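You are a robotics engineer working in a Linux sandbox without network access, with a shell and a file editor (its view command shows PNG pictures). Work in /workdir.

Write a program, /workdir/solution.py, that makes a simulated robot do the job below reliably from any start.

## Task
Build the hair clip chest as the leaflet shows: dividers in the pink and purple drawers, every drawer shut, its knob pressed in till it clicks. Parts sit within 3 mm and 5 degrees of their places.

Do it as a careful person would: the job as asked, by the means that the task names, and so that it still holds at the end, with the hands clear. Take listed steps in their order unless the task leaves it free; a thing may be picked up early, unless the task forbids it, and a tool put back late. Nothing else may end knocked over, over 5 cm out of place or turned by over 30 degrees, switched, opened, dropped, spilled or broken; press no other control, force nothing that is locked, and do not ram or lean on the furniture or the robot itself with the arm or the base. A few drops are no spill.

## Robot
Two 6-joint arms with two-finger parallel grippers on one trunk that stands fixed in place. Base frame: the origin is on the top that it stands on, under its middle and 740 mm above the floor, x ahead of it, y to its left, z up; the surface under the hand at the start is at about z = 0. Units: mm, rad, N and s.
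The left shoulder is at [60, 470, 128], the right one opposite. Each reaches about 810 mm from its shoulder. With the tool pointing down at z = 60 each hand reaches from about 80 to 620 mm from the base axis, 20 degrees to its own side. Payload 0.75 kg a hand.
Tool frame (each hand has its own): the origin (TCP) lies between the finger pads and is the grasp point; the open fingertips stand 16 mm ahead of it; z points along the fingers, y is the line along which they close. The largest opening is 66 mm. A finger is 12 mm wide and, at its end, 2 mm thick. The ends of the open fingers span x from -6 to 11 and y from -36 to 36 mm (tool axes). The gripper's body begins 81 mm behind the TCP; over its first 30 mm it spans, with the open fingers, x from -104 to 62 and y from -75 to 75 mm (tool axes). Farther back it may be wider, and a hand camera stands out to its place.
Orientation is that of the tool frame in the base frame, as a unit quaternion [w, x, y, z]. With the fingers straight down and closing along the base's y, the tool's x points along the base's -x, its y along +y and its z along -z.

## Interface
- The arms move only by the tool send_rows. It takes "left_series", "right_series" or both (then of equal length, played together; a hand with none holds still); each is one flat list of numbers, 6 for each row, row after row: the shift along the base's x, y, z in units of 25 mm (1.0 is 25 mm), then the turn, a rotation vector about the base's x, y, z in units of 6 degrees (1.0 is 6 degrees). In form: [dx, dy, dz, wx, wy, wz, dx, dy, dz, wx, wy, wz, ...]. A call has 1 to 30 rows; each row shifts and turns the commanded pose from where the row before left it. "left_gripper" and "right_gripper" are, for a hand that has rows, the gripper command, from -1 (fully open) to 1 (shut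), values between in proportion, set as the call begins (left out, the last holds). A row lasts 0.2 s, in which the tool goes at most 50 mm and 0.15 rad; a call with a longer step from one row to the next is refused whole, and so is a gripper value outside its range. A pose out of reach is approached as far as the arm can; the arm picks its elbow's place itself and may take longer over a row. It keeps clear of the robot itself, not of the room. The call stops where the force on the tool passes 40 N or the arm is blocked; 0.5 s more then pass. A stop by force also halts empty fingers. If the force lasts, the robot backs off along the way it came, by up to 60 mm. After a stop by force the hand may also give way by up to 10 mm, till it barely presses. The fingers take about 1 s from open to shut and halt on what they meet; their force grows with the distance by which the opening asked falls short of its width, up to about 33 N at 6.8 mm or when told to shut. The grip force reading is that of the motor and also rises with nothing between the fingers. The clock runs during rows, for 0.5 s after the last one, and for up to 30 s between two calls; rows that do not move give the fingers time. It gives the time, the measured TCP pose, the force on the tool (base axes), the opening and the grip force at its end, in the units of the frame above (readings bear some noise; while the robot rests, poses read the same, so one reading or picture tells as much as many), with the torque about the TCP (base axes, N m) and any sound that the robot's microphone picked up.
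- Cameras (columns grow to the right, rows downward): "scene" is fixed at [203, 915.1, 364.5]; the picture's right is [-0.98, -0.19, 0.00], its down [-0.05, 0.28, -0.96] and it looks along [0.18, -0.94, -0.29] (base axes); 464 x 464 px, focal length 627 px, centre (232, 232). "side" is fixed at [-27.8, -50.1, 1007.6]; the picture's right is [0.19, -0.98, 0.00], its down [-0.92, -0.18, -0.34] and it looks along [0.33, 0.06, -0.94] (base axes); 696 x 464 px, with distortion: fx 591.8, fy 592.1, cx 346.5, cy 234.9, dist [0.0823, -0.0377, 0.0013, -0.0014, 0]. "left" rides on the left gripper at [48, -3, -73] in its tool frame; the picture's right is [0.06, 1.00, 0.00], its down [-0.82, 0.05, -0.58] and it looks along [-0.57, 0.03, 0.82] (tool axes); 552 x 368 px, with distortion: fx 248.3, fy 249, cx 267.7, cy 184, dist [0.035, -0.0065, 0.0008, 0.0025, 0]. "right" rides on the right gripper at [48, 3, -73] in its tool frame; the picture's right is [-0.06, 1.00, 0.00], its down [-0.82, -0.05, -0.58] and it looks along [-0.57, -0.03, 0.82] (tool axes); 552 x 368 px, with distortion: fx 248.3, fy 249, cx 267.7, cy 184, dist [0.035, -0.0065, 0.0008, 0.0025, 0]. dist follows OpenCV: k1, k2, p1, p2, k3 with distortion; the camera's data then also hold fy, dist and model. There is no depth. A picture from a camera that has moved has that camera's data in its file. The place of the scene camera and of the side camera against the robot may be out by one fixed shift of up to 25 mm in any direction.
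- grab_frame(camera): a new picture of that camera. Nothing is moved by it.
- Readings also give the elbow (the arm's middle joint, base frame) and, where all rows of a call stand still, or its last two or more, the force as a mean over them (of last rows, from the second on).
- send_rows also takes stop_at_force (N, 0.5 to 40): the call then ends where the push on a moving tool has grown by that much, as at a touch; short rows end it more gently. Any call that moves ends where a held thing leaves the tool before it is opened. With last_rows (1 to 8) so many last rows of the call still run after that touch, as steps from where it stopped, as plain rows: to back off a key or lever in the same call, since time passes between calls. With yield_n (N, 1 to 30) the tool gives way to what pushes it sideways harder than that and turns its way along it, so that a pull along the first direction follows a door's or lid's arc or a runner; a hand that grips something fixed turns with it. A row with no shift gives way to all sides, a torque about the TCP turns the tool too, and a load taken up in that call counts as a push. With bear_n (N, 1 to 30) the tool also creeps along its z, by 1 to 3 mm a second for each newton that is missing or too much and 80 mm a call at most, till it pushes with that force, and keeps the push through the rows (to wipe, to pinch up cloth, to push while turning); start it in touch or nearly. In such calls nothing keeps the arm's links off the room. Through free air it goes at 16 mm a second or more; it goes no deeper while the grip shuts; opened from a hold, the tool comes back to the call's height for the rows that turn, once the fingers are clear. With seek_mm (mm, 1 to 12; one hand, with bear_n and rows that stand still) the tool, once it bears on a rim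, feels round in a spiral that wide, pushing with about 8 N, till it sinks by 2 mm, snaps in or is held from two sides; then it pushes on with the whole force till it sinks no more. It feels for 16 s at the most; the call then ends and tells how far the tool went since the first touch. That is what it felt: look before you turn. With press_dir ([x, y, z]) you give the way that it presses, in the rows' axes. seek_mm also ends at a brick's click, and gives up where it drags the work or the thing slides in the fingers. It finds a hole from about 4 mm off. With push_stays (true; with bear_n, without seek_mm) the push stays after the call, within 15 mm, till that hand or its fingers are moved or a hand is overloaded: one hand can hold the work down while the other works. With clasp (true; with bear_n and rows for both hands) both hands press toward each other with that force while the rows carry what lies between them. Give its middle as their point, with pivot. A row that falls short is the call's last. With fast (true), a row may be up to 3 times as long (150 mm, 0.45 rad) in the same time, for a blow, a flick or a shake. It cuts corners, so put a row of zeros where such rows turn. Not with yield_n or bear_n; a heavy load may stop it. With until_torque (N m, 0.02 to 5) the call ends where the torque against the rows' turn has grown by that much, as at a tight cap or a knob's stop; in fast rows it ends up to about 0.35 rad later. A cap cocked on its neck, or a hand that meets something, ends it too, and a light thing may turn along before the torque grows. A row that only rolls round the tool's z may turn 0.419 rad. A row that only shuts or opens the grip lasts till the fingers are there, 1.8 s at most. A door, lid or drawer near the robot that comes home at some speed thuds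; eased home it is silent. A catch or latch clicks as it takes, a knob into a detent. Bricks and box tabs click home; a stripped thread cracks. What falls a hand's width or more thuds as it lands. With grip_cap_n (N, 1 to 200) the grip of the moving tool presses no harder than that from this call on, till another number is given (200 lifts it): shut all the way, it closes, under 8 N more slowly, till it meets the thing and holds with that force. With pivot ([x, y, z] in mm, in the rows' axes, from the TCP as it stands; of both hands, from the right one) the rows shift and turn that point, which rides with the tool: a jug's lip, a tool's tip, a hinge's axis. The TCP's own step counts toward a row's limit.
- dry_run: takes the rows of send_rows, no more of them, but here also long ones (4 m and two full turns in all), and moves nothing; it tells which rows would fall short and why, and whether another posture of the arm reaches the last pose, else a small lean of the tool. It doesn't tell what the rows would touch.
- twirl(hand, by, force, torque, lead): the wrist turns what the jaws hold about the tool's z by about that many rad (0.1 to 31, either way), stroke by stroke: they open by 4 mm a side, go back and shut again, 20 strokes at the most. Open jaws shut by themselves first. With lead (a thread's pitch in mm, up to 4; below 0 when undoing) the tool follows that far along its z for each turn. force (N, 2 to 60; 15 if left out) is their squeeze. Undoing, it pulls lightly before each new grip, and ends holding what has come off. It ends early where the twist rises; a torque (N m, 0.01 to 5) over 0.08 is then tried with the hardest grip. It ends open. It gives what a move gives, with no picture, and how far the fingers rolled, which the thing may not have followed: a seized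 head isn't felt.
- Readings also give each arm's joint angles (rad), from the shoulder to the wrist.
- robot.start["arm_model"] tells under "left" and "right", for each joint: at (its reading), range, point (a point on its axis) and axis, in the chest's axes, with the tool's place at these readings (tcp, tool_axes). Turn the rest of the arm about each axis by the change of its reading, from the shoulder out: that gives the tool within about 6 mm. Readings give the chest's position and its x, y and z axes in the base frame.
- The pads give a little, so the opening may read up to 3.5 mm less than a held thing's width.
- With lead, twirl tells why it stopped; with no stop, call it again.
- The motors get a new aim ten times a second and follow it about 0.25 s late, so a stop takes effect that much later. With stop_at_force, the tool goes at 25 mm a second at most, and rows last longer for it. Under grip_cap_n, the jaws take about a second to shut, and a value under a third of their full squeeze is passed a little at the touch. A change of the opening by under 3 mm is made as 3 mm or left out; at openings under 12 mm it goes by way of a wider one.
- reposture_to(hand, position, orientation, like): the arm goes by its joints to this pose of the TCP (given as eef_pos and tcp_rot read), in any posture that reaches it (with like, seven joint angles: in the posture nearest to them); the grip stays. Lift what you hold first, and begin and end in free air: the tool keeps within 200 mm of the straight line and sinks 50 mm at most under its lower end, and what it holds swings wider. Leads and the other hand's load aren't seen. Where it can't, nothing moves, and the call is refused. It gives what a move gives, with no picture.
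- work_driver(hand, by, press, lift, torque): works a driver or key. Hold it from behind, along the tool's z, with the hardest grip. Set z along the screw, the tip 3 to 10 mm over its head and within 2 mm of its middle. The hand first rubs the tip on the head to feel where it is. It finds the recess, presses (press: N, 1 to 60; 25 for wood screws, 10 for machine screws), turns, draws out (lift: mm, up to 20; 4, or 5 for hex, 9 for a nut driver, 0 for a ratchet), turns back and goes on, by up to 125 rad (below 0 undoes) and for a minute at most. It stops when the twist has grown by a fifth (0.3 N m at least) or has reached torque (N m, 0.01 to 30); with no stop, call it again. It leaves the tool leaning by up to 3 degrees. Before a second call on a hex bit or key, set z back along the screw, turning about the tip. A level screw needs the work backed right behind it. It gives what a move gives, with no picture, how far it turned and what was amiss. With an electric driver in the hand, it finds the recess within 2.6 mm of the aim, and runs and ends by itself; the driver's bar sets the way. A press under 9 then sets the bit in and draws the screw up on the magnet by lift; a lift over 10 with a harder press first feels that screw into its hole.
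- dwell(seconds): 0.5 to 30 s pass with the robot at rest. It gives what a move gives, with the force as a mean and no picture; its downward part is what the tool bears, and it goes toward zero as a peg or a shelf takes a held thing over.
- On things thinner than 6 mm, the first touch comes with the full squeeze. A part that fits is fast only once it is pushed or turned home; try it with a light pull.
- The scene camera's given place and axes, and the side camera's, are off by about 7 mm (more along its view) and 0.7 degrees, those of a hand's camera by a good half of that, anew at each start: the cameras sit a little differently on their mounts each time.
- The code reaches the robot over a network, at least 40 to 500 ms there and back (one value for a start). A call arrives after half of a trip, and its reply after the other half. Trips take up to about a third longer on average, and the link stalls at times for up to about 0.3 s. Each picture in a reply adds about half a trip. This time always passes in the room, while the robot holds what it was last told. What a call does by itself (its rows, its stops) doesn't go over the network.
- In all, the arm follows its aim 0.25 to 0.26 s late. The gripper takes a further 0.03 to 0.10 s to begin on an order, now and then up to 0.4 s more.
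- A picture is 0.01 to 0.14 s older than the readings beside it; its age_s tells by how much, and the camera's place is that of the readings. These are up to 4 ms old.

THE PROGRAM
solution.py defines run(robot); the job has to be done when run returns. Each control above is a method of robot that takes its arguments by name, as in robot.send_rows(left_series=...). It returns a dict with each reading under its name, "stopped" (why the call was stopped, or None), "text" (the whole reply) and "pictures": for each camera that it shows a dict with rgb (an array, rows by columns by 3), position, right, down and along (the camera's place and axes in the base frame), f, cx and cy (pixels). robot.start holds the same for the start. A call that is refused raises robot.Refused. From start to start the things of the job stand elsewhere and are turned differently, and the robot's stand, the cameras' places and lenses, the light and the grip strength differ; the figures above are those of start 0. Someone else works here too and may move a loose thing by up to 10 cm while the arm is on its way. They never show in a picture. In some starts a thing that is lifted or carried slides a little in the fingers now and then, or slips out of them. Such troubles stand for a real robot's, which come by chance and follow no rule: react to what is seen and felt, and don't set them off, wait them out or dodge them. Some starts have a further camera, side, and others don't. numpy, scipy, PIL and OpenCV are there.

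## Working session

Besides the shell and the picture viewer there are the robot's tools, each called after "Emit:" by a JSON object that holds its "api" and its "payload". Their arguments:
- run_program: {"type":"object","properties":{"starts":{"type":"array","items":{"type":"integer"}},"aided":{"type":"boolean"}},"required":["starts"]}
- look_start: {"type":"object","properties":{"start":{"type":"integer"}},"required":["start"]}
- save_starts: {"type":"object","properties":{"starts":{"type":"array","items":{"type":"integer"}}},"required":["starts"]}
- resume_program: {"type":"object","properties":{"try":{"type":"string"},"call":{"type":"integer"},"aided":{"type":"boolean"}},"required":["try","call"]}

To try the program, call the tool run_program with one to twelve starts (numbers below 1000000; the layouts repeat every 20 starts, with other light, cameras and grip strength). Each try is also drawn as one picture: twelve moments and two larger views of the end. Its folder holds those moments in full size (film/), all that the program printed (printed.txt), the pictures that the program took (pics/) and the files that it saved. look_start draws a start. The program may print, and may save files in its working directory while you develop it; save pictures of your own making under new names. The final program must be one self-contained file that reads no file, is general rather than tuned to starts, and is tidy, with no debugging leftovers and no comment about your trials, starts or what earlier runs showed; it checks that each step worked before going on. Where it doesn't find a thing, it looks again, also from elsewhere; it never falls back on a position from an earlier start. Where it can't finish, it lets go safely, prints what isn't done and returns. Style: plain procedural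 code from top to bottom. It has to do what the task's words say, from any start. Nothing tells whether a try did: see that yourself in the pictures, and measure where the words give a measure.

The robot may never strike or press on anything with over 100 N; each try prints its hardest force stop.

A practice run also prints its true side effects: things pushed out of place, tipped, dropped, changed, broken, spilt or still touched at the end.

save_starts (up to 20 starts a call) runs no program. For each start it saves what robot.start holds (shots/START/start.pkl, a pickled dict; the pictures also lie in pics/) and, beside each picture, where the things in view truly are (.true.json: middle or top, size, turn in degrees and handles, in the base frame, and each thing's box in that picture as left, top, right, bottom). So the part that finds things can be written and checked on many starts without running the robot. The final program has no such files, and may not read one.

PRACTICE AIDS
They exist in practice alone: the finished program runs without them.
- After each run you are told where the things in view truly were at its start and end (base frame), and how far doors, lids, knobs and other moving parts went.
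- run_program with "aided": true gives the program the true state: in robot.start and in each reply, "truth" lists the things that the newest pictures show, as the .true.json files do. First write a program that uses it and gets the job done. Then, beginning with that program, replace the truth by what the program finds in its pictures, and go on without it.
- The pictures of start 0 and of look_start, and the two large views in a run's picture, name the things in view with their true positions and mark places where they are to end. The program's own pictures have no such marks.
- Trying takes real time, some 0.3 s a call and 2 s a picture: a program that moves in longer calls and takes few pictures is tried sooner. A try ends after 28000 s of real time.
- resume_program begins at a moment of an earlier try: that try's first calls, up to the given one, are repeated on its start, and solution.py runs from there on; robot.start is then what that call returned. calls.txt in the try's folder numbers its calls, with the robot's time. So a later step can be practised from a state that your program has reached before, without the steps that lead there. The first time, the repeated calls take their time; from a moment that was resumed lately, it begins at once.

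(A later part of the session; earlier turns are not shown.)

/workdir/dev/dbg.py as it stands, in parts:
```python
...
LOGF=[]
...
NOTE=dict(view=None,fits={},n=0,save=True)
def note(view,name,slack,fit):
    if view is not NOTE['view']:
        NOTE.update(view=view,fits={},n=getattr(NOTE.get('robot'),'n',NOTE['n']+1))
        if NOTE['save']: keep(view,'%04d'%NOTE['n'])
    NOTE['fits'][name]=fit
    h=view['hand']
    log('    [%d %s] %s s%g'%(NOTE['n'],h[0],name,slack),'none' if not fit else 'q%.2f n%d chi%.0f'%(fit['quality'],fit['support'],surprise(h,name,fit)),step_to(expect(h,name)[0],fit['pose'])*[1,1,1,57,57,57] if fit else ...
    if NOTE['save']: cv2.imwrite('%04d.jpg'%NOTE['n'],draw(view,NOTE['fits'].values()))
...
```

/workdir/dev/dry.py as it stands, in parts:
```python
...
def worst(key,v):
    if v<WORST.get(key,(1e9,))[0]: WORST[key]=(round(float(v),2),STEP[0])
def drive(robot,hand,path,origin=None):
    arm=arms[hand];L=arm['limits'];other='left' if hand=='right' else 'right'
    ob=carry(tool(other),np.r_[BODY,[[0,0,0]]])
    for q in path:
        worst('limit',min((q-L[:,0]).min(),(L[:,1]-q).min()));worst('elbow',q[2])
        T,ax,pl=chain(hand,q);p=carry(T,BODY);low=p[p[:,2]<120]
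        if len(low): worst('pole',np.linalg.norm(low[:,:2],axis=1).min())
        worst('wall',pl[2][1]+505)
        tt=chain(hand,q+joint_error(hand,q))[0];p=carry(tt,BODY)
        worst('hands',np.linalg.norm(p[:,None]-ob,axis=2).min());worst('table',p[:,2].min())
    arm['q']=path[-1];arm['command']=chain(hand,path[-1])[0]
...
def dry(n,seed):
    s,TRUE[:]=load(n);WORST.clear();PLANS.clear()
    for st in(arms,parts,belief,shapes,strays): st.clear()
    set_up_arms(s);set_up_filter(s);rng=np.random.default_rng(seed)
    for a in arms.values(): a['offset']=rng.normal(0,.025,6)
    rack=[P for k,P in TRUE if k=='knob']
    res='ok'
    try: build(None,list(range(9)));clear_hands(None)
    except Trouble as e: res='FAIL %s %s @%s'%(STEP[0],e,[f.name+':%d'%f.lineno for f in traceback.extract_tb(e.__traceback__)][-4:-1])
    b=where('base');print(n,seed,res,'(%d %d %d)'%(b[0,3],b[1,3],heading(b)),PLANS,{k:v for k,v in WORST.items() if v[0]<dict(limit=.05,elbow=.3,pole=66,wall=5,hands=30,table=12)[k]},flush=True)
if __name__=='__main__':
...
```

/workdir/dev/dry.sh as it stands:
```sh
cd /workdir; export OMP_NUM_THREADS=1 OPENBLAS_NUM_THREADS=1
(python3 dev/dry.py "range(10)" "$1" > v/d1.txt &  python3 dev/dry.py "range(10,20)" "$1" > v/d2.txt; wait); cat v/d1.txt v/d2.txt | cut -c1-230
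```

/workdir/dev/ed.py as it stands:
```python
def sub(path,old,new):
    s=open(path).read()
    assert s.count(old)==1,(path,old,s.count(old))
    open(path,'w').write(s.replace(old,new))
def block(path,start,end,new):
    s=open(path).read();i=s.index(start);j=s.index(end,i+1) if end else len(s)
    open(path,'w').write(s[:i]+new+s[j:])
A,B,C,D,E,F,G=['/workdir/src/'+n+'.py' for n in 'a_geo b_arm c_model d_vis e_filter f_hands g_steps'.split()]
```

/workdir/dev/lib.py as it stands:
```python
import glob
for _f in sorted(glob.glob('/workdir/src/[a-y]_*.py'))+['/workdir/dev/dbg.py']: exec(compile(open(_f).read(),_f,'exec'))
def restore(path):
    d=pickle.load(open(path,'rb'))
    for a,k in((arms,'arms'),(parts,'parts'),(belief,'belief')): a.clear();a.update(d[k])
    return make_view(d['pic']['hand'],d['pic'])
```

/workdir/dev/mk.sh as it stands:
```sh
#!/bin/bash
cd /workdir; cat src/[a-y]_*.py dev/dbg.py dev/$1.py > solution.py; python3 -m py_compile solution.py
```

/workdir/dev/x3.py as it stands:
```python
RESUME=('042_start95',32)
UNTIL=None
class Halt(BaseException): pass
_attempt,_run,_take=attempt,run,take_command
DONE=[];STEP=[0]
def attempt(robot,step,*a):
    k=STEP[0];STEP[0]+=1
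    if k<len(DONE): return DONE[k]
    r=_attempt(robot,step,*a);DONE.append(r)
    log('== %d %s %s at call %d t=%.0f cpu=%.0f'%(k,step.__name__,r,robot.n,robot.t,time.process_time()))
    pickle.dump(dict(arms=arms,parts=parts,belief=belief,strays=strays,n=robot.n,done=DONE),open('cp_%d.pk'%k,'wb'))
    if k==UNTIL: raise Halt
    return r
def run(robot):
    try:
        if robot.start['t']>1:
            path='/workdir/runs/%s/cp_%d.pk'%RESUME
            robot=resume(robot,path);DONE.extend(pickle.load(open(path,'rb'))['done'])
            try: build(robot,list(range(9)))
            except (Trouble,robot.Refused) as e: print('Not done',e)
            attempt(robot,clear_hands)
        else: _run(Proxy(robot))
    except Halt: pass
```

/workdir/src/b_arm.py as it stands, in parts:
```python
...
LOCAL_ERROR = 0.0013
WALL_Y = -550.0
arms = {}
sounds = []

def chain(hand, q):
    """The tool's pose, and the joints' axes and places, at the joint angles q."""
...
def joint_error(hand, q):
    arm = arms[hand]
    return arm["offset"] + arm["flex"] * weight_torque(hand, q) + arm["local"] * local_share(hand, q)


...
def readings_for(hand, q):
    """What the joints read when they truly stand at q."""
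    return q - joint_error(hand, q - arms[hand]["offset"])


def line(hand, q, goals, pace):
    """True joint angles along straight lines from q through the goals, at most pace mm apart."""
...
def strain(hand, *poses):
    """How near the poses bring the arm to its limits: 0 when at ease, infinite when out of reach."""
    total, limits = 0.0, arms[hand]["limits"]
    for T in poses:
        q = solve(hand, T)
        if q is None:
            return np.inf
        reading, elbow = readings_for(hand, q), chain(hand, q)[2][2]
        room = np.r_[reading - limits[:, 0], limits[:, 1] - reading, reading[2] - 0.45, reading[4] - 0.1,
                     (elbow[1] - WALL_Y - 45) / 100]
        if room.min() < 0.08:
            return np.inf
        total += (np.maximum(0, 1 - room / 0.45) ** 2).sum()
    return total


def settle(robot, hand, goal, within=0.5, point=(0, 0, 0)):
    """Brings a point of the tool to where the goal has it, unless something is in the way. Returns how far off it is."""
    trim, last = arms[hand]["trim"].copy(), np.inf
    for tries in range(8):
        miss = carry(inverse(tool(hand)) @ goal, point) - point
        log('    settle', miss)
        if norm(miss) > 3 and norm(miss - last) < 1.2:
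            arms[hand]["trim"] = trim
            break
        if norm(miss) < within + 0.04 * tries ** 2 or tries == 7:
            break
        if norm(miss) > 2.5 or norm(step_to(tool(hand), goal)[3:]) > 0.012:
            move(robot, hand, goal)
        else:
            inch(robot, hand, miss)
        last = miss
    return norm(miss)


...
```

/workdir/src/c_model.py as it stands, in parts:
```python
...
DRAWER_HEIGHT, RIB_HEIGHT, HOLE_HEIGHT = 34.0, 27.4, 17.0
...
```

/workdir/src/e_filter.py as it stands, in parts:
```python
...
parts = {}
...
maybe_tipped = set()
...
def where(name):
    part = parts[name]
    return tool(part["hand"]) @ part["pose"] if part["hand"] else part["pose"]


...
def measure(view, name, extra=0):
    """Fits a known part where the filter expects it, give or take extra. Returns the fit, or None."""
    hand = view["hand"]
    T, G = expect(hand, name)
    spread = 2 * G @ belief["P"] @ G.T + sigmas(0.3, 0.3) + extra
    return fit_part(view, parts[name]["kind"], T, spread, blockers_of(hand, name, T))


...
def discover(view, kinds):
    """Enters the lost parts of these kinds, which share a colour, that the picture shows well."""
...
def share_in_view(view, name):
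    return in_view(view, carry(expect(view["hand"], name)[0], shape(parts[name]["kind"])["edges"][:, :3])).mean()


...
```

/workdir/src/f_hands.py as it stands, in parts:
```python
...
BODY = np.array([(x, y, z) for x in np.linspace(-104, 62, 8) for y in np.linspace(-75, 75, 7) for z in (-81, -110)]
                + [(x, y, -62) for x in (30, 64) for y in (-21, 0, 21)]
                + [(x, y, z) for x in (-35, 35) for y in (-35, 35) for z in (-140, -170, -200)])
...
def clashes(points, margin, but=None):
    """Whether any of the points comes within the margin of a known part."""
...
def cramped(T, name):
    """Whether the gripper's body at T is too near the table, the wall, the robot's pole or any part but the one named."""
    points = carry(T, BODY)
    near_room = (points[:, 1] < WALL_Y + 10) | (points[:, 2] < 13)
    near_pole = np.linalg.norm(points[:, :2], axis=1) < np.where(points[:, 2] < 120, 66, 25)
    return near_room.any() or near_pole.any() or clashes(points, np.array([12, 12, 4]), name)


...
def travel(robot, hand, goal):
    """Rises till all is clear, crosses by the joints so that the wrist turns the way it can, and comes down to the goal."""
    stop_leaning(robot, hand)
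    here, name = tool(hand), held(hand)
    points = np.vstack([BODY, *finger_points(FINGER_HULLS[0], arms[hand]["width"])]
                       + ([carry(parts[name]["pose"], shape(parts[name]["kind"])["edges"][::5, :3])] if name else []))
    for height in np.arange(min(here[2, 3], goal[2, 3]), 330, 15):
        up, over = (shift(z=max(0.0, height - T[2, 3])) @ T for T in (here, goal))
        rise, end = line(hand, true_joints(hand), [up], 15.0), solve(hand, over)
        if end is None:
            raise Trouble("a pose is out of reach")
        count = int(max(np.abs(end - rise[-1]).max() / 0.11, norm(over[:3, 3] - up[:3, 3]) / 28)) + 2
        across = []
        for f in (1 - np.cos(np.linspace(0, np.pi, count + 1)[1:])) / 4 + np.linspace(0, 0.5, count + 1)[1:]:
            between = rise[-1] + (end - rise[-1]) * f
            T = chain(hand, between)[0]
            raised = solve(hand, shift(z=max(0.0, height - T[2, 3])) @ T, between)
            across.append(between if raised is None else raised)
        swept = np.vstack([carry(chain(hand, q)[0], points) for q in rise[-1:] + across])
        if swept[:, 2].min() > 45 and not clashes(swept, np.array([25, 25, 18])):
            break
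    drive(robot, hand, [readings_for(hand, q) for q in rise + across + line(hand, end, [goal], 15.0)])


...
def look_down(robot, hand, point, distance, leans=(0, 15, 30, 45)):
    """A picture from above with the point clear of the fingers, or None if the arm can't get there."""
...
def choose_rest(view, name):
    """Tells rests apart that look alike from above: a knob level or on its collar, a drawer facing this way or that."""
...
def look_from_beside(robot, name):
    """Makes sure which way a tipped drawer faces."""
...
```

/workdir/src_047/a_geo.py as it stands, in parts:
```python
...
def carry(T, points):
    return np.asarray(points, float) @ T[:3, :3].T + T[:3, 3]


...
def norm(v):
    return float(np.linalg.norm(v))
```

View /workdir/runs/056_start2/film.png

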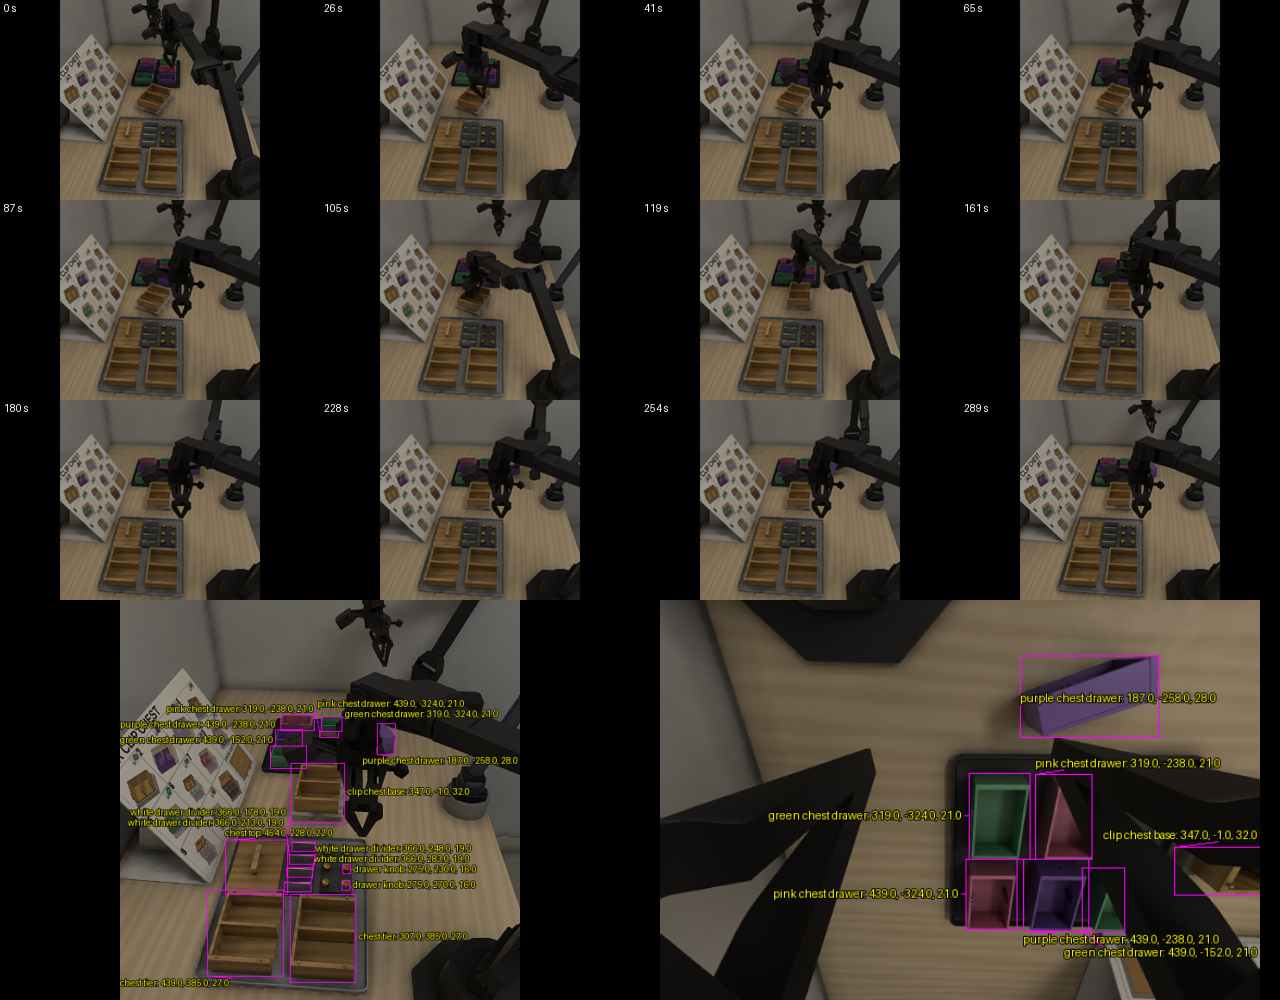

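```bash
cd /workdir; cat > dev/ask3.py <<'E'
exec(open('/workdir/dev/lib.py').read())
NOTE['save']=False
LOGF.append(open('/dev/null','w'))
v=restore('/workdir/runs/056_start2/0084.pkl')
maybe_tipped.add('purple');parts['purple 1']['lost']=True;discover(v,['purple']);name='purple 1'
print(where(name))
def drive(robot,hand,path,origin=None):
    for k,q in enumerate(path):
        T,ax,pl=chain(hand,q+joint_error(hand,q));print(hand,k,q,T[:3,3],pl[2],pl[3])
    sys.exit()
look_from_beside(None,name)
E
python3 dev/ask3.py; grep -l "leant\|blocked" runs/*/out.txt runs/*/printed.txt 2>/dev/null | head -20
```

```text
[[  -0.01    0.34   -0.94  205.18]
 [  -0.01   -0.94   -0.34 -253.88]
 [  -1.      0.      0.01   28.24]
 [   0.      0.      0.      1.  ]]
right 0 [ 1.21 -0.06  1.88 -0.08  1.55  2.61] [ 180.04 -203.85  162.44] [  74.24 -429.23  430.84] [ 138.13 -246.44  380.84]
right 1 [ 1.19 -0.07  1.89 -0.08  1.56  2.56] [ 183.03 -208.43  164.71] [  73.64 -433.17  431.37] [ 141.07 -251.3   382.71]
right 2 [ 1.17 -0.09  1.89 -0.07  1.56  2.49] [ 186.22 -213.59  167.2 ] [  72.8  -437.55  431.91] [ 144.16 -256.78  384.74]
right 3 [ 1.15 -0.1   1.9  -0.07  1.57  2.42] [ 189.54 -219.32  169.88] [  71.66 -442.33  432.43] [ 147.35 -262.9   386.91]
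right 4 [ 1.12 -0.12  1.91 -0.06  1.57  2.35] [ 192.94 -225.64  172.75] [  70.17 -447.48  432.9 ] [ 150.55 -269.65  389.19]
right 5 [ 1.1  -0.14  1.92 -0.05  1.58  2.27] [ 196.34 -232.52  175.78] [  68.27 -452.96  433.32] [ 153.69 -277.02  391.57]
right 6 [ 1.07 -0.16  1.93 -0.04  1.58  2.18] [ 199.66 -239.94  178.93] [  65.89 -458.71  433.64] [ 156.67 -284.98  394.01]
right 7 [ 1.04 -0.18  1.94 -0.03  1.59  2.08] [ 202.85 -247.87  182.18] [  62.99 -464.68  433.84] [ 159.41 -293.51  396.48]
right 8 [ 1.   -0.2   1.95 -0.02  1.59  1.98] [ 205.81 -256.27  185.51] [  59.52 -470.79  433.9 ] [ 161.83 -302.55  398.95]
right 9 [ 0.97 -0.23  1.96 -0.01  1.6   1.88] [ 208.47 -265.09  188.87] [  55.42 -476.96  433.79] [ 163.82 -312.06  401.38]
right 10 [ 0.93 -0.25  1.97 -0.    1.61  1.77] [ 210.78 -274.28  192.23] [  50.68 -483.11  433.48] [ 165.32 -321.97  403.73]
right 11 [ 0.89 -0.28  1.98  0.01  1.62  1.65] [ 212.66 -283.75  195.56] [  45.26 -489.13  432.95] [ 166.24 -332.19  405.99]
right 12 [ 0.85 -0.31  2.    0.02  1.62  1.53] [ 214.05 -293.45  198.84] [  39.15 -494.93  432.17] [ 166.52 -342.64  408.1 ]
right 13 [ 0.81 -0.33  2.01  0.03  1.63  1.41] [ 214.92 -303.28  202.03] [  32.38 -500.41  431.13] [ 166.12 -353.23  410.05]
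right 14 [ 0.77 -0.36  2.02  0.04  1.64  1.28] [ 215.24 -313.16  205.09] [  24.94 -505.46  429.81] [ 164.98 -363.84  411.81]
right 15 [ 0.73 -0.39  2.04  0.06  1.65  1.16] [ 214.97 -322.99  208.01] [  16.89 -510.    428.2 ] [ 163.1  -374.37  413.34]
right 16 [ 0.68 -0.42  2.05  0.07  1.66  1.02] [ 214.13 -332.69  210.77] [   8.28 -513.93  426.28] [ 160.47 -384.71  414.64]
right 17 [ 0.64 -0.45  2.06  0.08  1.67  0.89] [ 212.71 -342.17  213.33] [  -0.83 -517.17  424.06] [ 157.09 -394.75  415.68]
right 18 [ 0.59 -0.48  2.08  0.09  1.68  0.76] [ 210.75 -351.34  215.68] [ -10.35 -519.65  421.54] [ 153.01 -404.39  416.45]
right 19 [ 0.55 -0.52  2.09  0.11  1.68  0.62] [ 208.26 -360.13  217.81] [ -20.19 -521.32  418.71] [ 148.26 -413.55  416.94]
right 20 [ 0.5  -0.55  2.11  0.12  1.69  0.48] [ 205.31 -368.46  219.71] [ -30.25 -522.15  415.6 ] [ 142.91 -422.12  417.15]
right 21 [ 0.46 -0.58  2.12  0.13  1.7   0.35] [ 201.94 -376.29  221.37] [ -40.42 -522.12  412.21] [ 137.04 -430.05  417.07]
right 22 [ 0.41 -0.61  2.14  0.15  1.71  0.21] [ 198.22 -383.56  222.79] [ -50.61 -521.23  408.57] [ 130.72 -437.28  416.73]
right 23 [ 0.37 -0.64  2.15  0.16  1.72  0.08] [ 194.21 -390.24  223.97] [ -60.68 -519.5   404.7 ] [ 124.05 -443.76  416.12]
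right 24 [ 0.32 -0.67  2.17  0.17  1.73 -0.05] [ 190.   -396.31  224.92] [ -70.56 -516.96  400.63] [ 117.13 -449.48  415.26]
right 25 [ 0.28 -0.7   2.18  0.19  1.74 -0.18] [ 185.65 -401.76  225.64] [ -80.13 -513.68  396.39] [ 110.05 -454.43  414.17]
right 26 [ 0.24 -0.73  2.19  0.2   1.75 -0.31] [ 181.22 -406.59  226.15] [ -89.32 -509.72  392.01] [ 102.9  -458.62  412.87]
right 27 [ 0.2  -0.76  2.21  0.21  1.75 -0.43] [ 176.79 -410.83  226.46] [ -98.05 -505.17  387.54] [  95.78 -462.07  411.39]
right 28 [ 0.16 -0.78  2.22  0.22  1.76 -0.55] [ 172.42 -414.49  226.59] [-106.26 -500.11  383.01] [  88.77 -464.82  409.75]
right 29 [ 0.12 -0.81  2.23  0.23  1.77 -0.66] [ 168.15 -417.62  226.55] [-113.9  -494.65  378.46] [  81.94 -466.92  407.98]
right 30 [ 0.08 -0.84  2.24  0.24  1.78 -0.77] [ 164.05 -420.24  226.36] [-120.95 -488.88  373.92] [  75.36 -468.43  406.11]
right 31 [ 0.05 -0.86  2.26  0.25  1.78 -0.88] [ 160.14 -422.4   226.06] [-127.39 -482.91  369.44] [  69.09 -469.41  404.18]
right 32 [ 0.01 -0.88  2.27  0.26  1.79 -0.98] [ 156.45 -424.16  225.65] [-133.21 -476.84  365.06] [  63.17 -469.92  402.2 ]
right 33 [-0.02 -0.9   2.28  0.27  1.8  -1.07] [ 153.02 -425.56  225.16] [-138.43 -470.78  360.82] [  57.63 -470.04  400.22]
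right 34 [-0.05 -0.92  2.29  0.28  1.8  -1.16] [ 149.85 -426.64  224.61] [-143.05 -464.8   356.73] [  52.51 -469.84  398.26]
right 35 [-0.08 -0.94  2.29  0.29  1.81 -1.24] [ 146.95 -427.45  224.02] [-147.12 -459.    352.85] [  47.8  -469.39  396.34]
right 36 [-0.1  -0.96  2.3   0.3   1.81 -1.32] [ 144.33 -428.05  223.41] [-150.65 -453.45  349.2 ] [  43.53 -468.74  394.5 ]
right 37 [-0.12 -0.98  2.31  0.3   1.82 -1.39] [ 141.98 -428.46  222.79] [-153.7  -448.21  345.8 ] [  39.69 -467.96  392.75]
right 38 [-0.14 -0.99  2.32  0.31  1.82 -1.45] [ 139.91 -428.73  222.19] [-156.3  -443.35  342.67] [  36.27 -467.11  391.12]
right 39 [-0.16 -1.    2.32  0.31  1.82 -1.51] [ 138.09 -428.89  221.62] [-158.48 -438.91  339.84] [  33.27 -466.23  389.62]
right 40 [-0.16 -1.    2.32  0.31  1.82 -1.51] [ 138.09 -428.89  221.62] [-158.48 -438.91  339.84] [  33.27 -466.23  389.62]
runs/023_start0/out.txt
runs/037_start51/out.txt
runs/042_start91/out.txt
runs/056_start2/out.txt
runs/007_start3/printed.txt
runs/007_start7/printed.txt
runs/056_start2/printed.txt
```

```bash
cd /workdir; for f in runs/023_start0 runs/037_start51 runs/042_start91; do echo $f; grep -B2 -A2 "leant\|blocked" $f/out.txt | cut -c1-200 | head -12; done; grep -h "leant\|blocked" runs/007_start*/printed.txt | cut -c1-250 | head; python3 - <<'E'
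exec(open('/workdir/dev/lib.py').read())
import re
restore('/workdir/runs/056_start2/0084.pkl')
out=[]
for f in sorted(glob.glob('/workdir/runs/04[3-6]_*/out.txt')):
    Q=np.array([[float(x) for x in l.split()[3:9]] for l in open(f) if l.startswith('    fr d right')])
    if not len(Q): continue
    E=np.array([chain('right',q)[2][2] for q in Q]);k=E[:,1].argmin()
    out.append((E[k,1].round(),E[:,0].min().round(),f.split('/')[3],Q[k][:2]))
for o in sorted(out,key=lambda o:o[0])[:8]: print(o)
print(min(o[1] for o in out))
E
```

```text
runs/023_start0
  TEXT 477 stops so far: 1, the hardest at 51 N
  push 16 [-16.1  -13.5  -59.72] [-18.3, -8.4, -6.6] [13.7, 11.0, 6.4]
  STOP 478 stopped in row 3 (left hand): the arm was blocked (hand on the other arm); the commanded pose is now the measured one
  TEXT 478 stops so far: 2, the hardest at 51 N
  TEXT 478 stopped in row 3 (left hand): the arm was blocked (hand on the other arm); the commanded pose is now the measured one
  push 19 [-17.95 -12.96 -61.8 ] [-0.4, -2.4, -0.1] [-0.5, 0.3, -0.2]
  STOP 479 stopped in row 4 (left hand): the arm was blocked (hand on the other arm); the commanded pose is now the measured one
  TEXT 479 stops so far: 3, the hardest at 51 N
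  TEXT 479 stopped in row 4 (left hand): the arm was blocked (hand on the other arm); the commanded pose is now the measured one
  push 22 [-22.92 -16.1  -73.03] [-0.1, -3.2, 0.1] [-0.8, -0.6, -0.6]
  STOP 480 stopped in row 5 (left hand): the arm was blocked (hand on the other arm); the commanded pose is now the measured one
  TEXT 480 stops so far: 4, the hardest at 51 N
runs/037_start51
    settle [-0.19 -0.57  0.36]
  pick miss pink 1 [-0.17 -0.66  0.36 -0.35 -0.1   0.31]
  TEXT 365 the right upper arm leant on something, up to 28 N
    [366 r] pink 1 s0 q0.76 n163 chi1 [ 0.17  0.79  0.05  0.33  0.48 -0.42]
    [366 r] tier 2 s0 q0.80 n45 chi7 [-0.56 -0.79  0.15  0.49  0.04 -0.06]
runs/042_start91
  pick miss pink 1 [-0.43 -0.33  0.06  0.18  0.16 -0.2 ]
    fr d right 0.94 -0.21 2.41 -0.17 0.87 0.98 -0.0 -1.0 -1.0 1.0 1.0 -1.0 6.0 1.04 0.56 -2.05 -0.45 3.72 -10.91 3.51 -2.63 6.06 -2.09 -10.99
  TEXT 484 the right upper arm leant on something, up to 6 N
    fr d right 1.39 0.59 0.96 -0.16 1.6 1.39 -0.0 -1.0 1.0 0.0 -1.0 1.0 10.18 -4.51 0.48 -3.17 3.87 3.94 -10.91 4.14 -2.29 4.83 -2.36 -8.76
    [485 r] pink 1 s0 q0.78 n162 chi4 [ 0.2  -0.98 -2.95 -3.73 -0.12 -0.13]
stopped in row 20 (right hand): the arm was blocked (upper arm on something outside); the commanded pose is now the measured one []
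stopped in row 2 (right hand): the arm was blocked (upper arm on something outside); the commanded pose is now the measured one []
stopped in row 3 (right hand): the arm was blocked (upper arm on something outside); the commanded pose is now the measured one []
stopped in row 20 (right hand): the arm was blocked (upper arm on something outside); the commanded pose is now the measured one []
stopped in row 1 (right hand): the arm was blocked (upper arm on something outside); the commanded pose is now the measured one []
(np.float64(-491.0), np.float64(8.0), '046_start110', array([ 0.66, -0.31]))
(np.float64(-491.0), np.float64(-2.0), '046_start117', array([ 0.66, -0.31]))
(np.float64(-490.0), np.float64(36.0), '046_start101', array([ 0.7, -0.3]))
(np.float64(-490.0), np.float64(35.0), '046_start112', array([ 0.68, -0.3 ]))
(np.float64(-489.0), np.float64(35.0), '046_start102', array([ 0.66, -0.3 ]))
(np.float64(-489.0), np.float64(38.0), '046_start108', array([ 0.71, -0.29]))
(np.float64(-489.0), np.float64(38.0), '046_start109', array([ 0.71, -0.29]))
(np.float64(-488.0), np.float64(38.0), '043_start95', array([ 0.69, -0.29]))
-2.0
```

```bash
cd /workdir; python3 - <<'E'
exec(open('dev/ed.py').read())
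sub(B,'''WALL_Y = -550.0
''','''WALL_Y = -550.0
ELBOW_Y = WALL_Y + 45
''')
sub(B,'''                     (elbow[1] - WALL_Y - 45) / 100]''','''                     (elbow[:2] - (-70, ELBOW_Y)) / 100]''')
sub(B,'''def settle(robot''','''def off_wall(hand, q):
    """The joint angles with the upper arm raised as far as it takes to keep the elbow off the wall."""
    while chain(hand, q)[2][2][1] < ELBOW_Y:
        q = q + np.copysign(0.005, q[0]) * np.array([0, 1, -1, 0, 0, 0])
    return q


def settle(robot''')
sub(F,'''            across.append(between if raised is None else raised)
''','''            across.append(off_wall(hand, between if raised is None else raised))
''')
sub(F,'''    drive(robot, hand, [readings_for(hand, q) for q in rise + across + line(hand, end, [goal], 15.0)])''','''    drive(robot, hand, [readings_for(hand, off_wall(hand, q)) for q in rise + across + line(hand, end, [goal], 15.0)])''')
s=open('dev/dry.py').read()
s=s.replace("worst('wall',pl[2][1]+505)","e=chain(hand,q+joint_error(hand,q))[2][2];worst('wall',e[1]+505);worst('back',e[0])").replace("dict(limit=.05,","dict(back=-20,limit=.05,")
open('dev/dry.py','w').write(s)
E
python3 dev/ask3.py | awk 'NR%3==1' | cut -c1-120; bash dev/dry.sh "[0,1]" | sed "s/'hands'.*//" | cut -c1-200
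```

```text
[[  -0.01    0.34   -0.94  205.18]
 [   0.      0.      0.      1.  ]]
right 2 [ 1.34 -0.07  1.92 -0.11  1.57  2.61] [ 146.06 -205.43  158.65] [  68.03 -431.36  431.35] [ 107.23 -243.05  376.
right 5 [ 1.65 -0.1   2.   -0.17  1.62  2.62] [  77.03 -223.78  151.79] [  56.93 -439.37  432.35] [  38.12 -251.42  366.
right 8 [ 2.02 -0.13  2.11 -0.23  1.68  2.62] [  16.66 -263.85  147.01] [  50.85 -451.96  433.23] [ -32.29 -287.94  354.
right 11 [ 2.35 -0.17  2.2  -0.3   1.74  2.62] [ -15.52 -306.    146.58] [  52.62 -462.92  433.73] [ -76.33 -339.05  344
right 14 [ 2.57 -0.19  2.26 -0.34  1.77  2.63] [ -26.56 -332.05  146.58] [  56.34 -467.78  433.87] [ -93.04 -377.21  336
0 0 ok (346 0 -89) [('r', 1)] {
0 20 ok (346 0 -89) [('r', 1)] {
1 1 ok (346 0 -89) [('l', 1)] {
1 21 ok (346 0 -90) [('l', 1)] {
2 2 ok (346 0 -90) [('l', 1)] {
2 22 ok (346 0 -90) [('l', 1)] {
3 3 ok (346 0 -90) [('l', 1)] {
3 23 ok (346 0 -90) [('l', 1)] {
4 4 ok (346 0 -90) [('l', 1)] {'wall': (1.6, "put_drawer['pink', 'tier 2', -1]"), 
4 24 ok (346 0 -89) [('l', 1)] {'wall': (1.6, "put_drawer['pink', 'tier 2', -1]"), 
5 5 ok (346 0 -89) [('l', 1)] {'wall': (3.65, "put_drawer['pink', 'tier 2', -1]"), 
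5 25 ok (346 0 -89) [('l', 1)] {'wall': (3.65, "put_drawer['pink', 'tier 2', -1]"), 
6 6 ok (346 0 -90) [('l', 1)] {
6 26 ok (346 0 -89) [('l', 1)] {
7 7 ok (346 0 -89) [('l', 1)] {
7 27 ok (346 0 -90) [('l', 1)] {
8 8 ok (346 0 -90) [('l', 1)] {
8 28 ok (346 0 -90) [('l', 1)] {
9 9 ok (346 0 -90) [('l', 1)] {'wall': (0.38, "put_drawer['pink', 'tier 2', -1]"), 
9 29 ok (346 0 -89) [('l', 1)] {'wall': (0.38, "put_drawer['pink', 'tier 2', -1]"), 
10 10 ok (333 -56 -105) [('r', 1)] {
10 30 ok (333 -56 -105) [('r', 1)] {
11 11 ok (346 0 -90) [('l', 1)] {'wall': (0.49, "put_drawer['pink', 'tier 2', -1]"), 'back': (-45.17, "put_on['tier', 'base']"), 
11 31 ok (346 0 -89) [('l', 1)] {'wall': (0.49, "put_drawer['pink', 'tier 2', -1]"), 'back': (-45.17, "put_on['tier', 'base']"), 
12 12 ok (346 0 -90) [('l', 1)] {'wall': (2.53, "put_drawer['pink', 'tier 2', -1]"), 
12 32 ok (346 0 -90) [('l', 1)] {'wall': (2.53, "put_drawer['pink', 'tier 2', -1]"), 
13 13 ok (346 0 -90) [('l', 1)] {'wall': (2.8, "put_drawer['pink', 'tier 2', -1]"), 
13 33 ok (346 0 -89) [('l', 1)] {'wall': (2.8, "put_drawer['pink', 'tier 2', -1]"), 
14 14 ok (344 -6 -91) [('l', 1)] {
14 34 ok (344 -6 -91) [('l', 1)] {
15 15 ok (346 0 -90) [('l', 1)] {
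15 35 ok (346 0 -90) [('r', 1)] {
16 16 ok (346 0 -90) [('l', 1)] {
16 36 ok (346 0 -90) [('l', 1)] {
17 17 ok (333 -56 -105) [('r', 1)] {
17 37 ok (333 -56 -105) [('r', 1)] {
18 18 ok (346 0 -90) [('l', 1)] {'wall': (2.2, "put_drawer['pink', 'tier 2', -1]"), 
18 38 ok (346 0 -90) [('l', 1)] {'wall': (2.2, "put_drawer['pink', 'tier 2', -1]"), 
19 19 ok (346 0 -90) [('l', 1)] {
19 39 ok (346 0 -90) [('l', 1)] {
```

```bash
cd /workdir; python3 - <<'E'
exec(open('dev/ed.py').read())
block(F,'def look_from_beside','def shift_aside','''def look_from_beside(robot, name):
    """Makes sure which way a tipped drawer faces."""
    T = where(name)
    middle, facing = carry(T, (0, 0, DRAWER_HEIGHT / 2)), T[:3, 1 if T[2, 2] < -0.7 else 2]
    aside = np.copysign(80, -facing[0] * facing[1]) * Y
    for point in (middle + aside, middle - aside):
        view = look_down(robot, "left" if middle[1] > 100 else "right", point, 200)
        if view and share_in_view(view, name) > 0.7:
            note(view, name, 0, measure(view, name))
            choose_rest(view, name)
            return


''')
block(F,'def cramped','def stop_leaning','''def cramped(T, name):
    """Whether the gripper's body at T is behind the robot, or near the table, the wall, the pole or another part."""
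    points = carry(T, BODY)
    near_room = (points < (-20, WALL_Y + 10, 13)).any(1)
    near_pole = np.linalg.norm(points[:, :2], axis=1) < np.where(points[:, 2] < 120, 66, 25)
    return near_room.any() or near_pole.any() or clashes(points, np.array([12, 12, 4]), name)


''')
E
python3 dev/ask3.py | awk 'NR%3==1' | cut -c1-120; bash dev/dry.sh "[0]" | cut -c1-110 | awk '{print $1,$2,$3,($3=="ok"?$7" "$8:$0)}' | paste - - - -; grep -A1 "  aside\|  plan" runs/056_start[0134]/out.txt | grep -c aside; bash dev/mk.sh x7
```

```text
[[  -0.01    0.34   -0.94  205.18]
 [   0.      0.      0.      1.  ]]
right 2 [ 1.2  -0.13  1.86 -0.09  1.65  2.59] [ 176.84 -222.13  192.7 ] [  66.87 -450.92  433.23] [ 133.83 -265.15  401.
right 5 [ 1.19 -0.21  1.84 -0.09  1.75  2.57] [ 172.11 -242.8   221.62] [  59.04 -472.58  433.89] [ 128.53 -285.5   420.
0 0 ok [('r', 1)]	1 1 ok [('l', 1)]	2 2 ok [('l', 1)]	3 3 ok [('l', 1)]
4 4 ok [('l', 1)]	5 5 ok [('l', 1)]	6 6 ok [('l', 1)]	7 7 ok [('l', 1)]
8 8 ok [('l', 1)]	9 9 ok [('l', 1)]	10 10 ok [('r', 1)]	11 11 ok [('l', 1)]
12 12 ok [('l', 1)]	13 13 ok [('l', 1)]	14 14 ok [('l', 1)]	15 15 ok [('l', 1)]
16 16 ok [('l', 1)]	17 17 ok [('r', 1)]	18 18 ok [('l', 1)]	19 19 ok [('l', 1)]
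5
```

```bash
cd /workdir; python3 - <<'E'
import glob,re,collections
n=0
for f in sorted(glob.glob('/workdir/runs/0[2-4]*/out.txt')):
    last=None;picks=0
    for l in open(f):
        if 'pick miss' in l: last=l.split('[')[0].strip()[10:];picks+=1
        if l.startswith('TROUBLE') and 'left the tool' in l: print(f.split('/')[3],last)
    n+=picks
print(n)
E
grep -l "left the tool" runs/047*/printed.txt; cat runs/047_start138/printed.txt | cut -c1-150
```

```text
036_start21 tier 2
036_start21 pink 1
036_start31 tier 1
036_start31 pink 1
037_start49 knob 5
041_start65 purple 1
042_start81 tier 1
042_start91 tier 2
042_start91 tier 2
042_start98 purple 2
043_start95 knob 6
043_start95 knob 6
043_start95 knob 6
043_start95 knob 6
046_start101 pink 2
1255
runs/047_start127/printed.txt
runs/047_start138/printed.txt
Trouble: stopped in row 5 (right hand): the held thing left the tool; the commanded pose is now the measured one
Trouble: stopped in row 8 (left hand): the held thing left the tool; the commanded pose is now the measured one
```

Emit:
{"api": "run_program", "payload": {"starts": [2,5,8]}}

```text
start 2: the program ran to its end; ended at 689 s after 236 calls; force stops 0; side effects: none; picture: runs/057_start2/film.png
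truly, at the start (base frame, mm): clip chest base middle [370.0, 22.0, 32.0], turned -113.0 degrees; chest tier middle [307.0, 385.0, 27.0], turned -90.0 degrees; chest tier middle [439.0, 385.0, 27.0], turned -90.0 degrees; chest top middle [454.0, 228.0, 22.0], turned -90.0 degrees; purple chest drawer middle [439.0, -238.0, 21.0], turned -90.0 degrees; white drawer divider middle [366.0, 283.0, 19.0], turned 0.0 degrees; purple chest drawer middle [319.0, -152.0, 21.0], turned -90.0 degrees; white drawer divider middle [366.0, 248.0, 19.0], turned 0.0 degrees; green chest drawer middle [319.0, -324.0, 21.0], turned -90.0 degrees; green chest drawer middle [439.0, -152.0, 21.0], turned -90.0 degrees; pink chest drawer middle [319.0, -238.0, 21.0], turned -90.0 degrees; white drawer divider middle [366.0, 213.0, 19.0], turned 0.0 degrees; pink chest drawer middle [439.0, -324.0, 21.0], turned -90.0 degrees; white drawer divider middle [366.0, 178.0, 19.0], turned 0.0 degrees; drawer knob middle [275.0, 270.0, 16.0], turned 90.0 degrees; drawer knob middle [275.0, 230.0, 16.0], turned 90.0 degrees
truly, at the end (base frame, mm): clip chest base middle [346.0, -1.0, 32.0], turned -91.0 degrees; chest tier middle [307.0, 385.0, 27.0], turned -90.0 degrees; chest tier middle [439.0, 385.0, 27.0], turned -90.0 degrees; chest top middle [454.0, 228.0, 22.0], turned -90.0 degrees; purple chest drawer middle [345.0, 31.0, 39.0], turned -91.0 degrees; white drawer divider middle [366.0, 283.0, 19.0], turned 0.0 degrees; purple chest drawer middle [344.0, -33.0, 39.0], turned -91.0 degrees; white drawer divider middle [366.0, 248.0, 19.0], turned 0.0 degrees; green chest drawer middle [319.0, -324.0, 21.0], turned -90.0 degrees; green chest drawer middle [439.0, -152.0, 21.0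], turned -90.0 degrees; pink chest drawer middle [319.0, -238.0, 21.0], turned -90.0 degrees; white drawer divider middle [366.0, 213.0, 19.0], turned 0.0 degrees; pink chest drawer middle [439.0, -324.0, 21.0], turned -90.0 degrees; white drawer divider middle [366.0, 178.0, 19.0], turned 0.0 degrees; drawer knob middle [275.0, 270.0, 16.0], turned 90.0 degrees; drawer knob middle [275.0, 230.0, 16.0], turned 90.0 degrees
CASE 2

start 5: the program ran to its end; ended at 423 s after 144 calls; force stops 0; side effects: none; picture: runs/057_start5/film.png
truly, at the start (base frame, mm): clip chest base middle [362.0, 29.0, 32.0], turned -142.0 degrees; chest tier middle [307.0, 385.0, 27.0], turned -90.0 degrees; chest tier middle [439.0, 385.0, 27.0], turned -90.0 degrees; chest top middle [454.0, 228.0, 22.0], turned -90.0 degrees; purple chest drawer middle [434.0, -249.0, 21.0], turned -87.0 degrees; white drawer divider middle [366.0, 283.0, 19.0], turned 0.0 degrees; purple chest drawer middle [309.0, -170.0, 21.0], turned -87.0 degrees; white drawer divider middle [366.0, 248.0, 19.0], turned 0.0 degrees; green chest drawer middle [319.0, -342.0, 21.0], turned -87.0 degrees; green chest drawer middle [429.0, -163.0, 21.0], turned -87.0 degrees; pink chest drawer middle [314.0, -256.0, 21.0], turned -87.0 degrees; white drawer divider middle [366.0, 213.0, 19.0], turned 0.0 degrees; pink chest drawer middle [439.0, -335.0, 21.0], turned -87.0 degrees; white drawer divider middle [366.0, 178.0, 19.0], turned 0.0 degrees; drawer knob middle [275.0, 270.0, 16.0], turned 90.0 degrees; drawer knob middle [275.0, 230.0, 16.0], turned 90.0 degrees
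truly, at the end (base frame, mm): clip chest base middle [354.0, -2.0, 32.0], turned -90.0 degrees; chest tier middle [307.0, 385.0, 27.0], turned -90.0 degrees; chest tier middle [439.0, 385.0, 27.0], turned -90.0 degrees; chest top middle [454.0, 228.0, 22.0], turned -90.0 degrees; purple chest drawer middle [351.0, 30.0, 39.0], turned -90.0 degrees; white drawer divider middle [366.0, 283.0, 19.0], turned 0.0 degrees; purple chest drawer middle [352.0, -34.0, 39.0], turned -90.0 degrees; white drawer divider middle [366.0, 248.0, 19.0], turned 0.0 degrees; green chest drawer middle [319.0, -342.0, 21.0], turned -87.0 degrees; green chest drawer middle [429.0, -163.0, 21.0], turned -87.0 degrees; pink chest drawer middle [314.0, -256.0, 21.0], turned -87.0 degrees; white drawer divider middle [366.0, 213.0, 19.0], turned 0.0 degrees; pink chest drawer middle [439.0, -335.0, 21.0], turned -87.0 degrees; white drawer divider middle [366.0, 178.0, 19.0], turned 0.0 degrees; drawer knob middle [275.0, 270.0, 16.0], turned 90.0 degrees; drawer knob middle [275.0, 230.0, 16.0], turned 90.0 degrees
CASE 5

start 8: the program ran to its end; ended at 551 s after 211 calls; force stops 0; side effects: none; picture: runs/057_start8/film.png
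truly, at the start (base frame, mm): clip chest base middle [419.0, 45.0, 32.0], turned -6.0 degrees; chest tier middle [307.0, 385.0, 27.0], turned -90.0 degrees; chest tier middle [439.0, 385.0, 27.0], turned -90.0 degrees; chest top middle [454.0, 228.0, 22.0], turned -90.0 degrees; purple chest drawer middle [430.0, -247.0, 21.0], turned -93.0 degrees; white drawer divider middle [366.0, 283.0, 19.0], turned 0.0 degrees; purple chest drawer middle [314.0, -155.0, 21.0], turned -93.0 degrees; white drawer divider middle [366.0, 248.0, 19.0], turned 0.0 degrees; green chest drawer middle [306.0, -327.0, 21.0], turned -93.0 degrees; green chest drawer middle [434.0, -161.0, 21.0], turned -93.0 degrees; pink chest drawer middle [310.0, -241.0, 21.0], turned -93.0 degrees; white drawer divider middle [366.0, 213.0, 19.0], turned 0.0 degrees; pink chest drawer middle [426.0, -333.0, 21.0], turned -93.0 degrees; white drawer divider middle [366.0, 178.0, 19.0], turned 0.0 degrees; drawer knob middle [275.0, 270.0, 16.0], turned 90.0 degrees; drawer knob middle [275.0, 230.0, 16.0], turned 90.0 degrees
truly, at the end (base frame, mm): clip chest base middle [348.0, 2.0, 32.0], turned -89.0 degrees; chest tier middle [307.0, 385.0, 27.0], turned -90.0 degrees; chest tier middle [439.0, 385.0, 27.0], turned -90.0 degrees; chest top middle [454.0, 228.0, 22.0], turned -90.0 degrees; purple chest drawer middle [345.0, 34.0, 39.0], turned -89.0 degrees; white drawer divider middle [366.0, 283.0, 19.0], turned 0.0 degrees; purple chest drawer middle [347.0, -30.0, 39.0], turned -89.0 degrees; white drawer divider middle [366.0, 248.0, 19.0], turned 0.0 degrees; green chest drawer middle [306.0, -327.0, 21.0], turned -93.0 degrees; green chest drawer middle [434.0, -161.0, 21.0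], turned -93.0 degrees; pink chest drawer middle [310.0, -241.0, 21.0], turned -93.0 degrees; white drawer divider middle [366.0, 213.0, 19.0], turned 0.0 degrees; pink chest drawer middle [426.0, -333.0, 21.0], turned -93.0 degrees; white drawer divider middle [366.0, 178.0, 19.0], turned 0.0 degrees; drawer knob middle [275.0, 270.0, 16.0], turned 90.0 degrees; drawer knob middle [275.0, 230.0, 16.0], turned 90.0 degrees
CASE 2
```

```bash
cd /workdir; grep -h "TEXT\|TROUBLE" runs/05[5-7]_*/out.txt | sed 's/TEXT [0-9]*//' | cut -c1-120 | sort | uniq -c | sort -rn | head; sed 's/    if k==UNTIL: raise Halt/    if k==1: [suspect(kind) for kind in COUNTS]/' dev/x3.py > dev/x10.py; bash dev/mk.sh x10; cp -r src src_057
```

```text
      1    the right upper arm leant on something, up to 31 N
```

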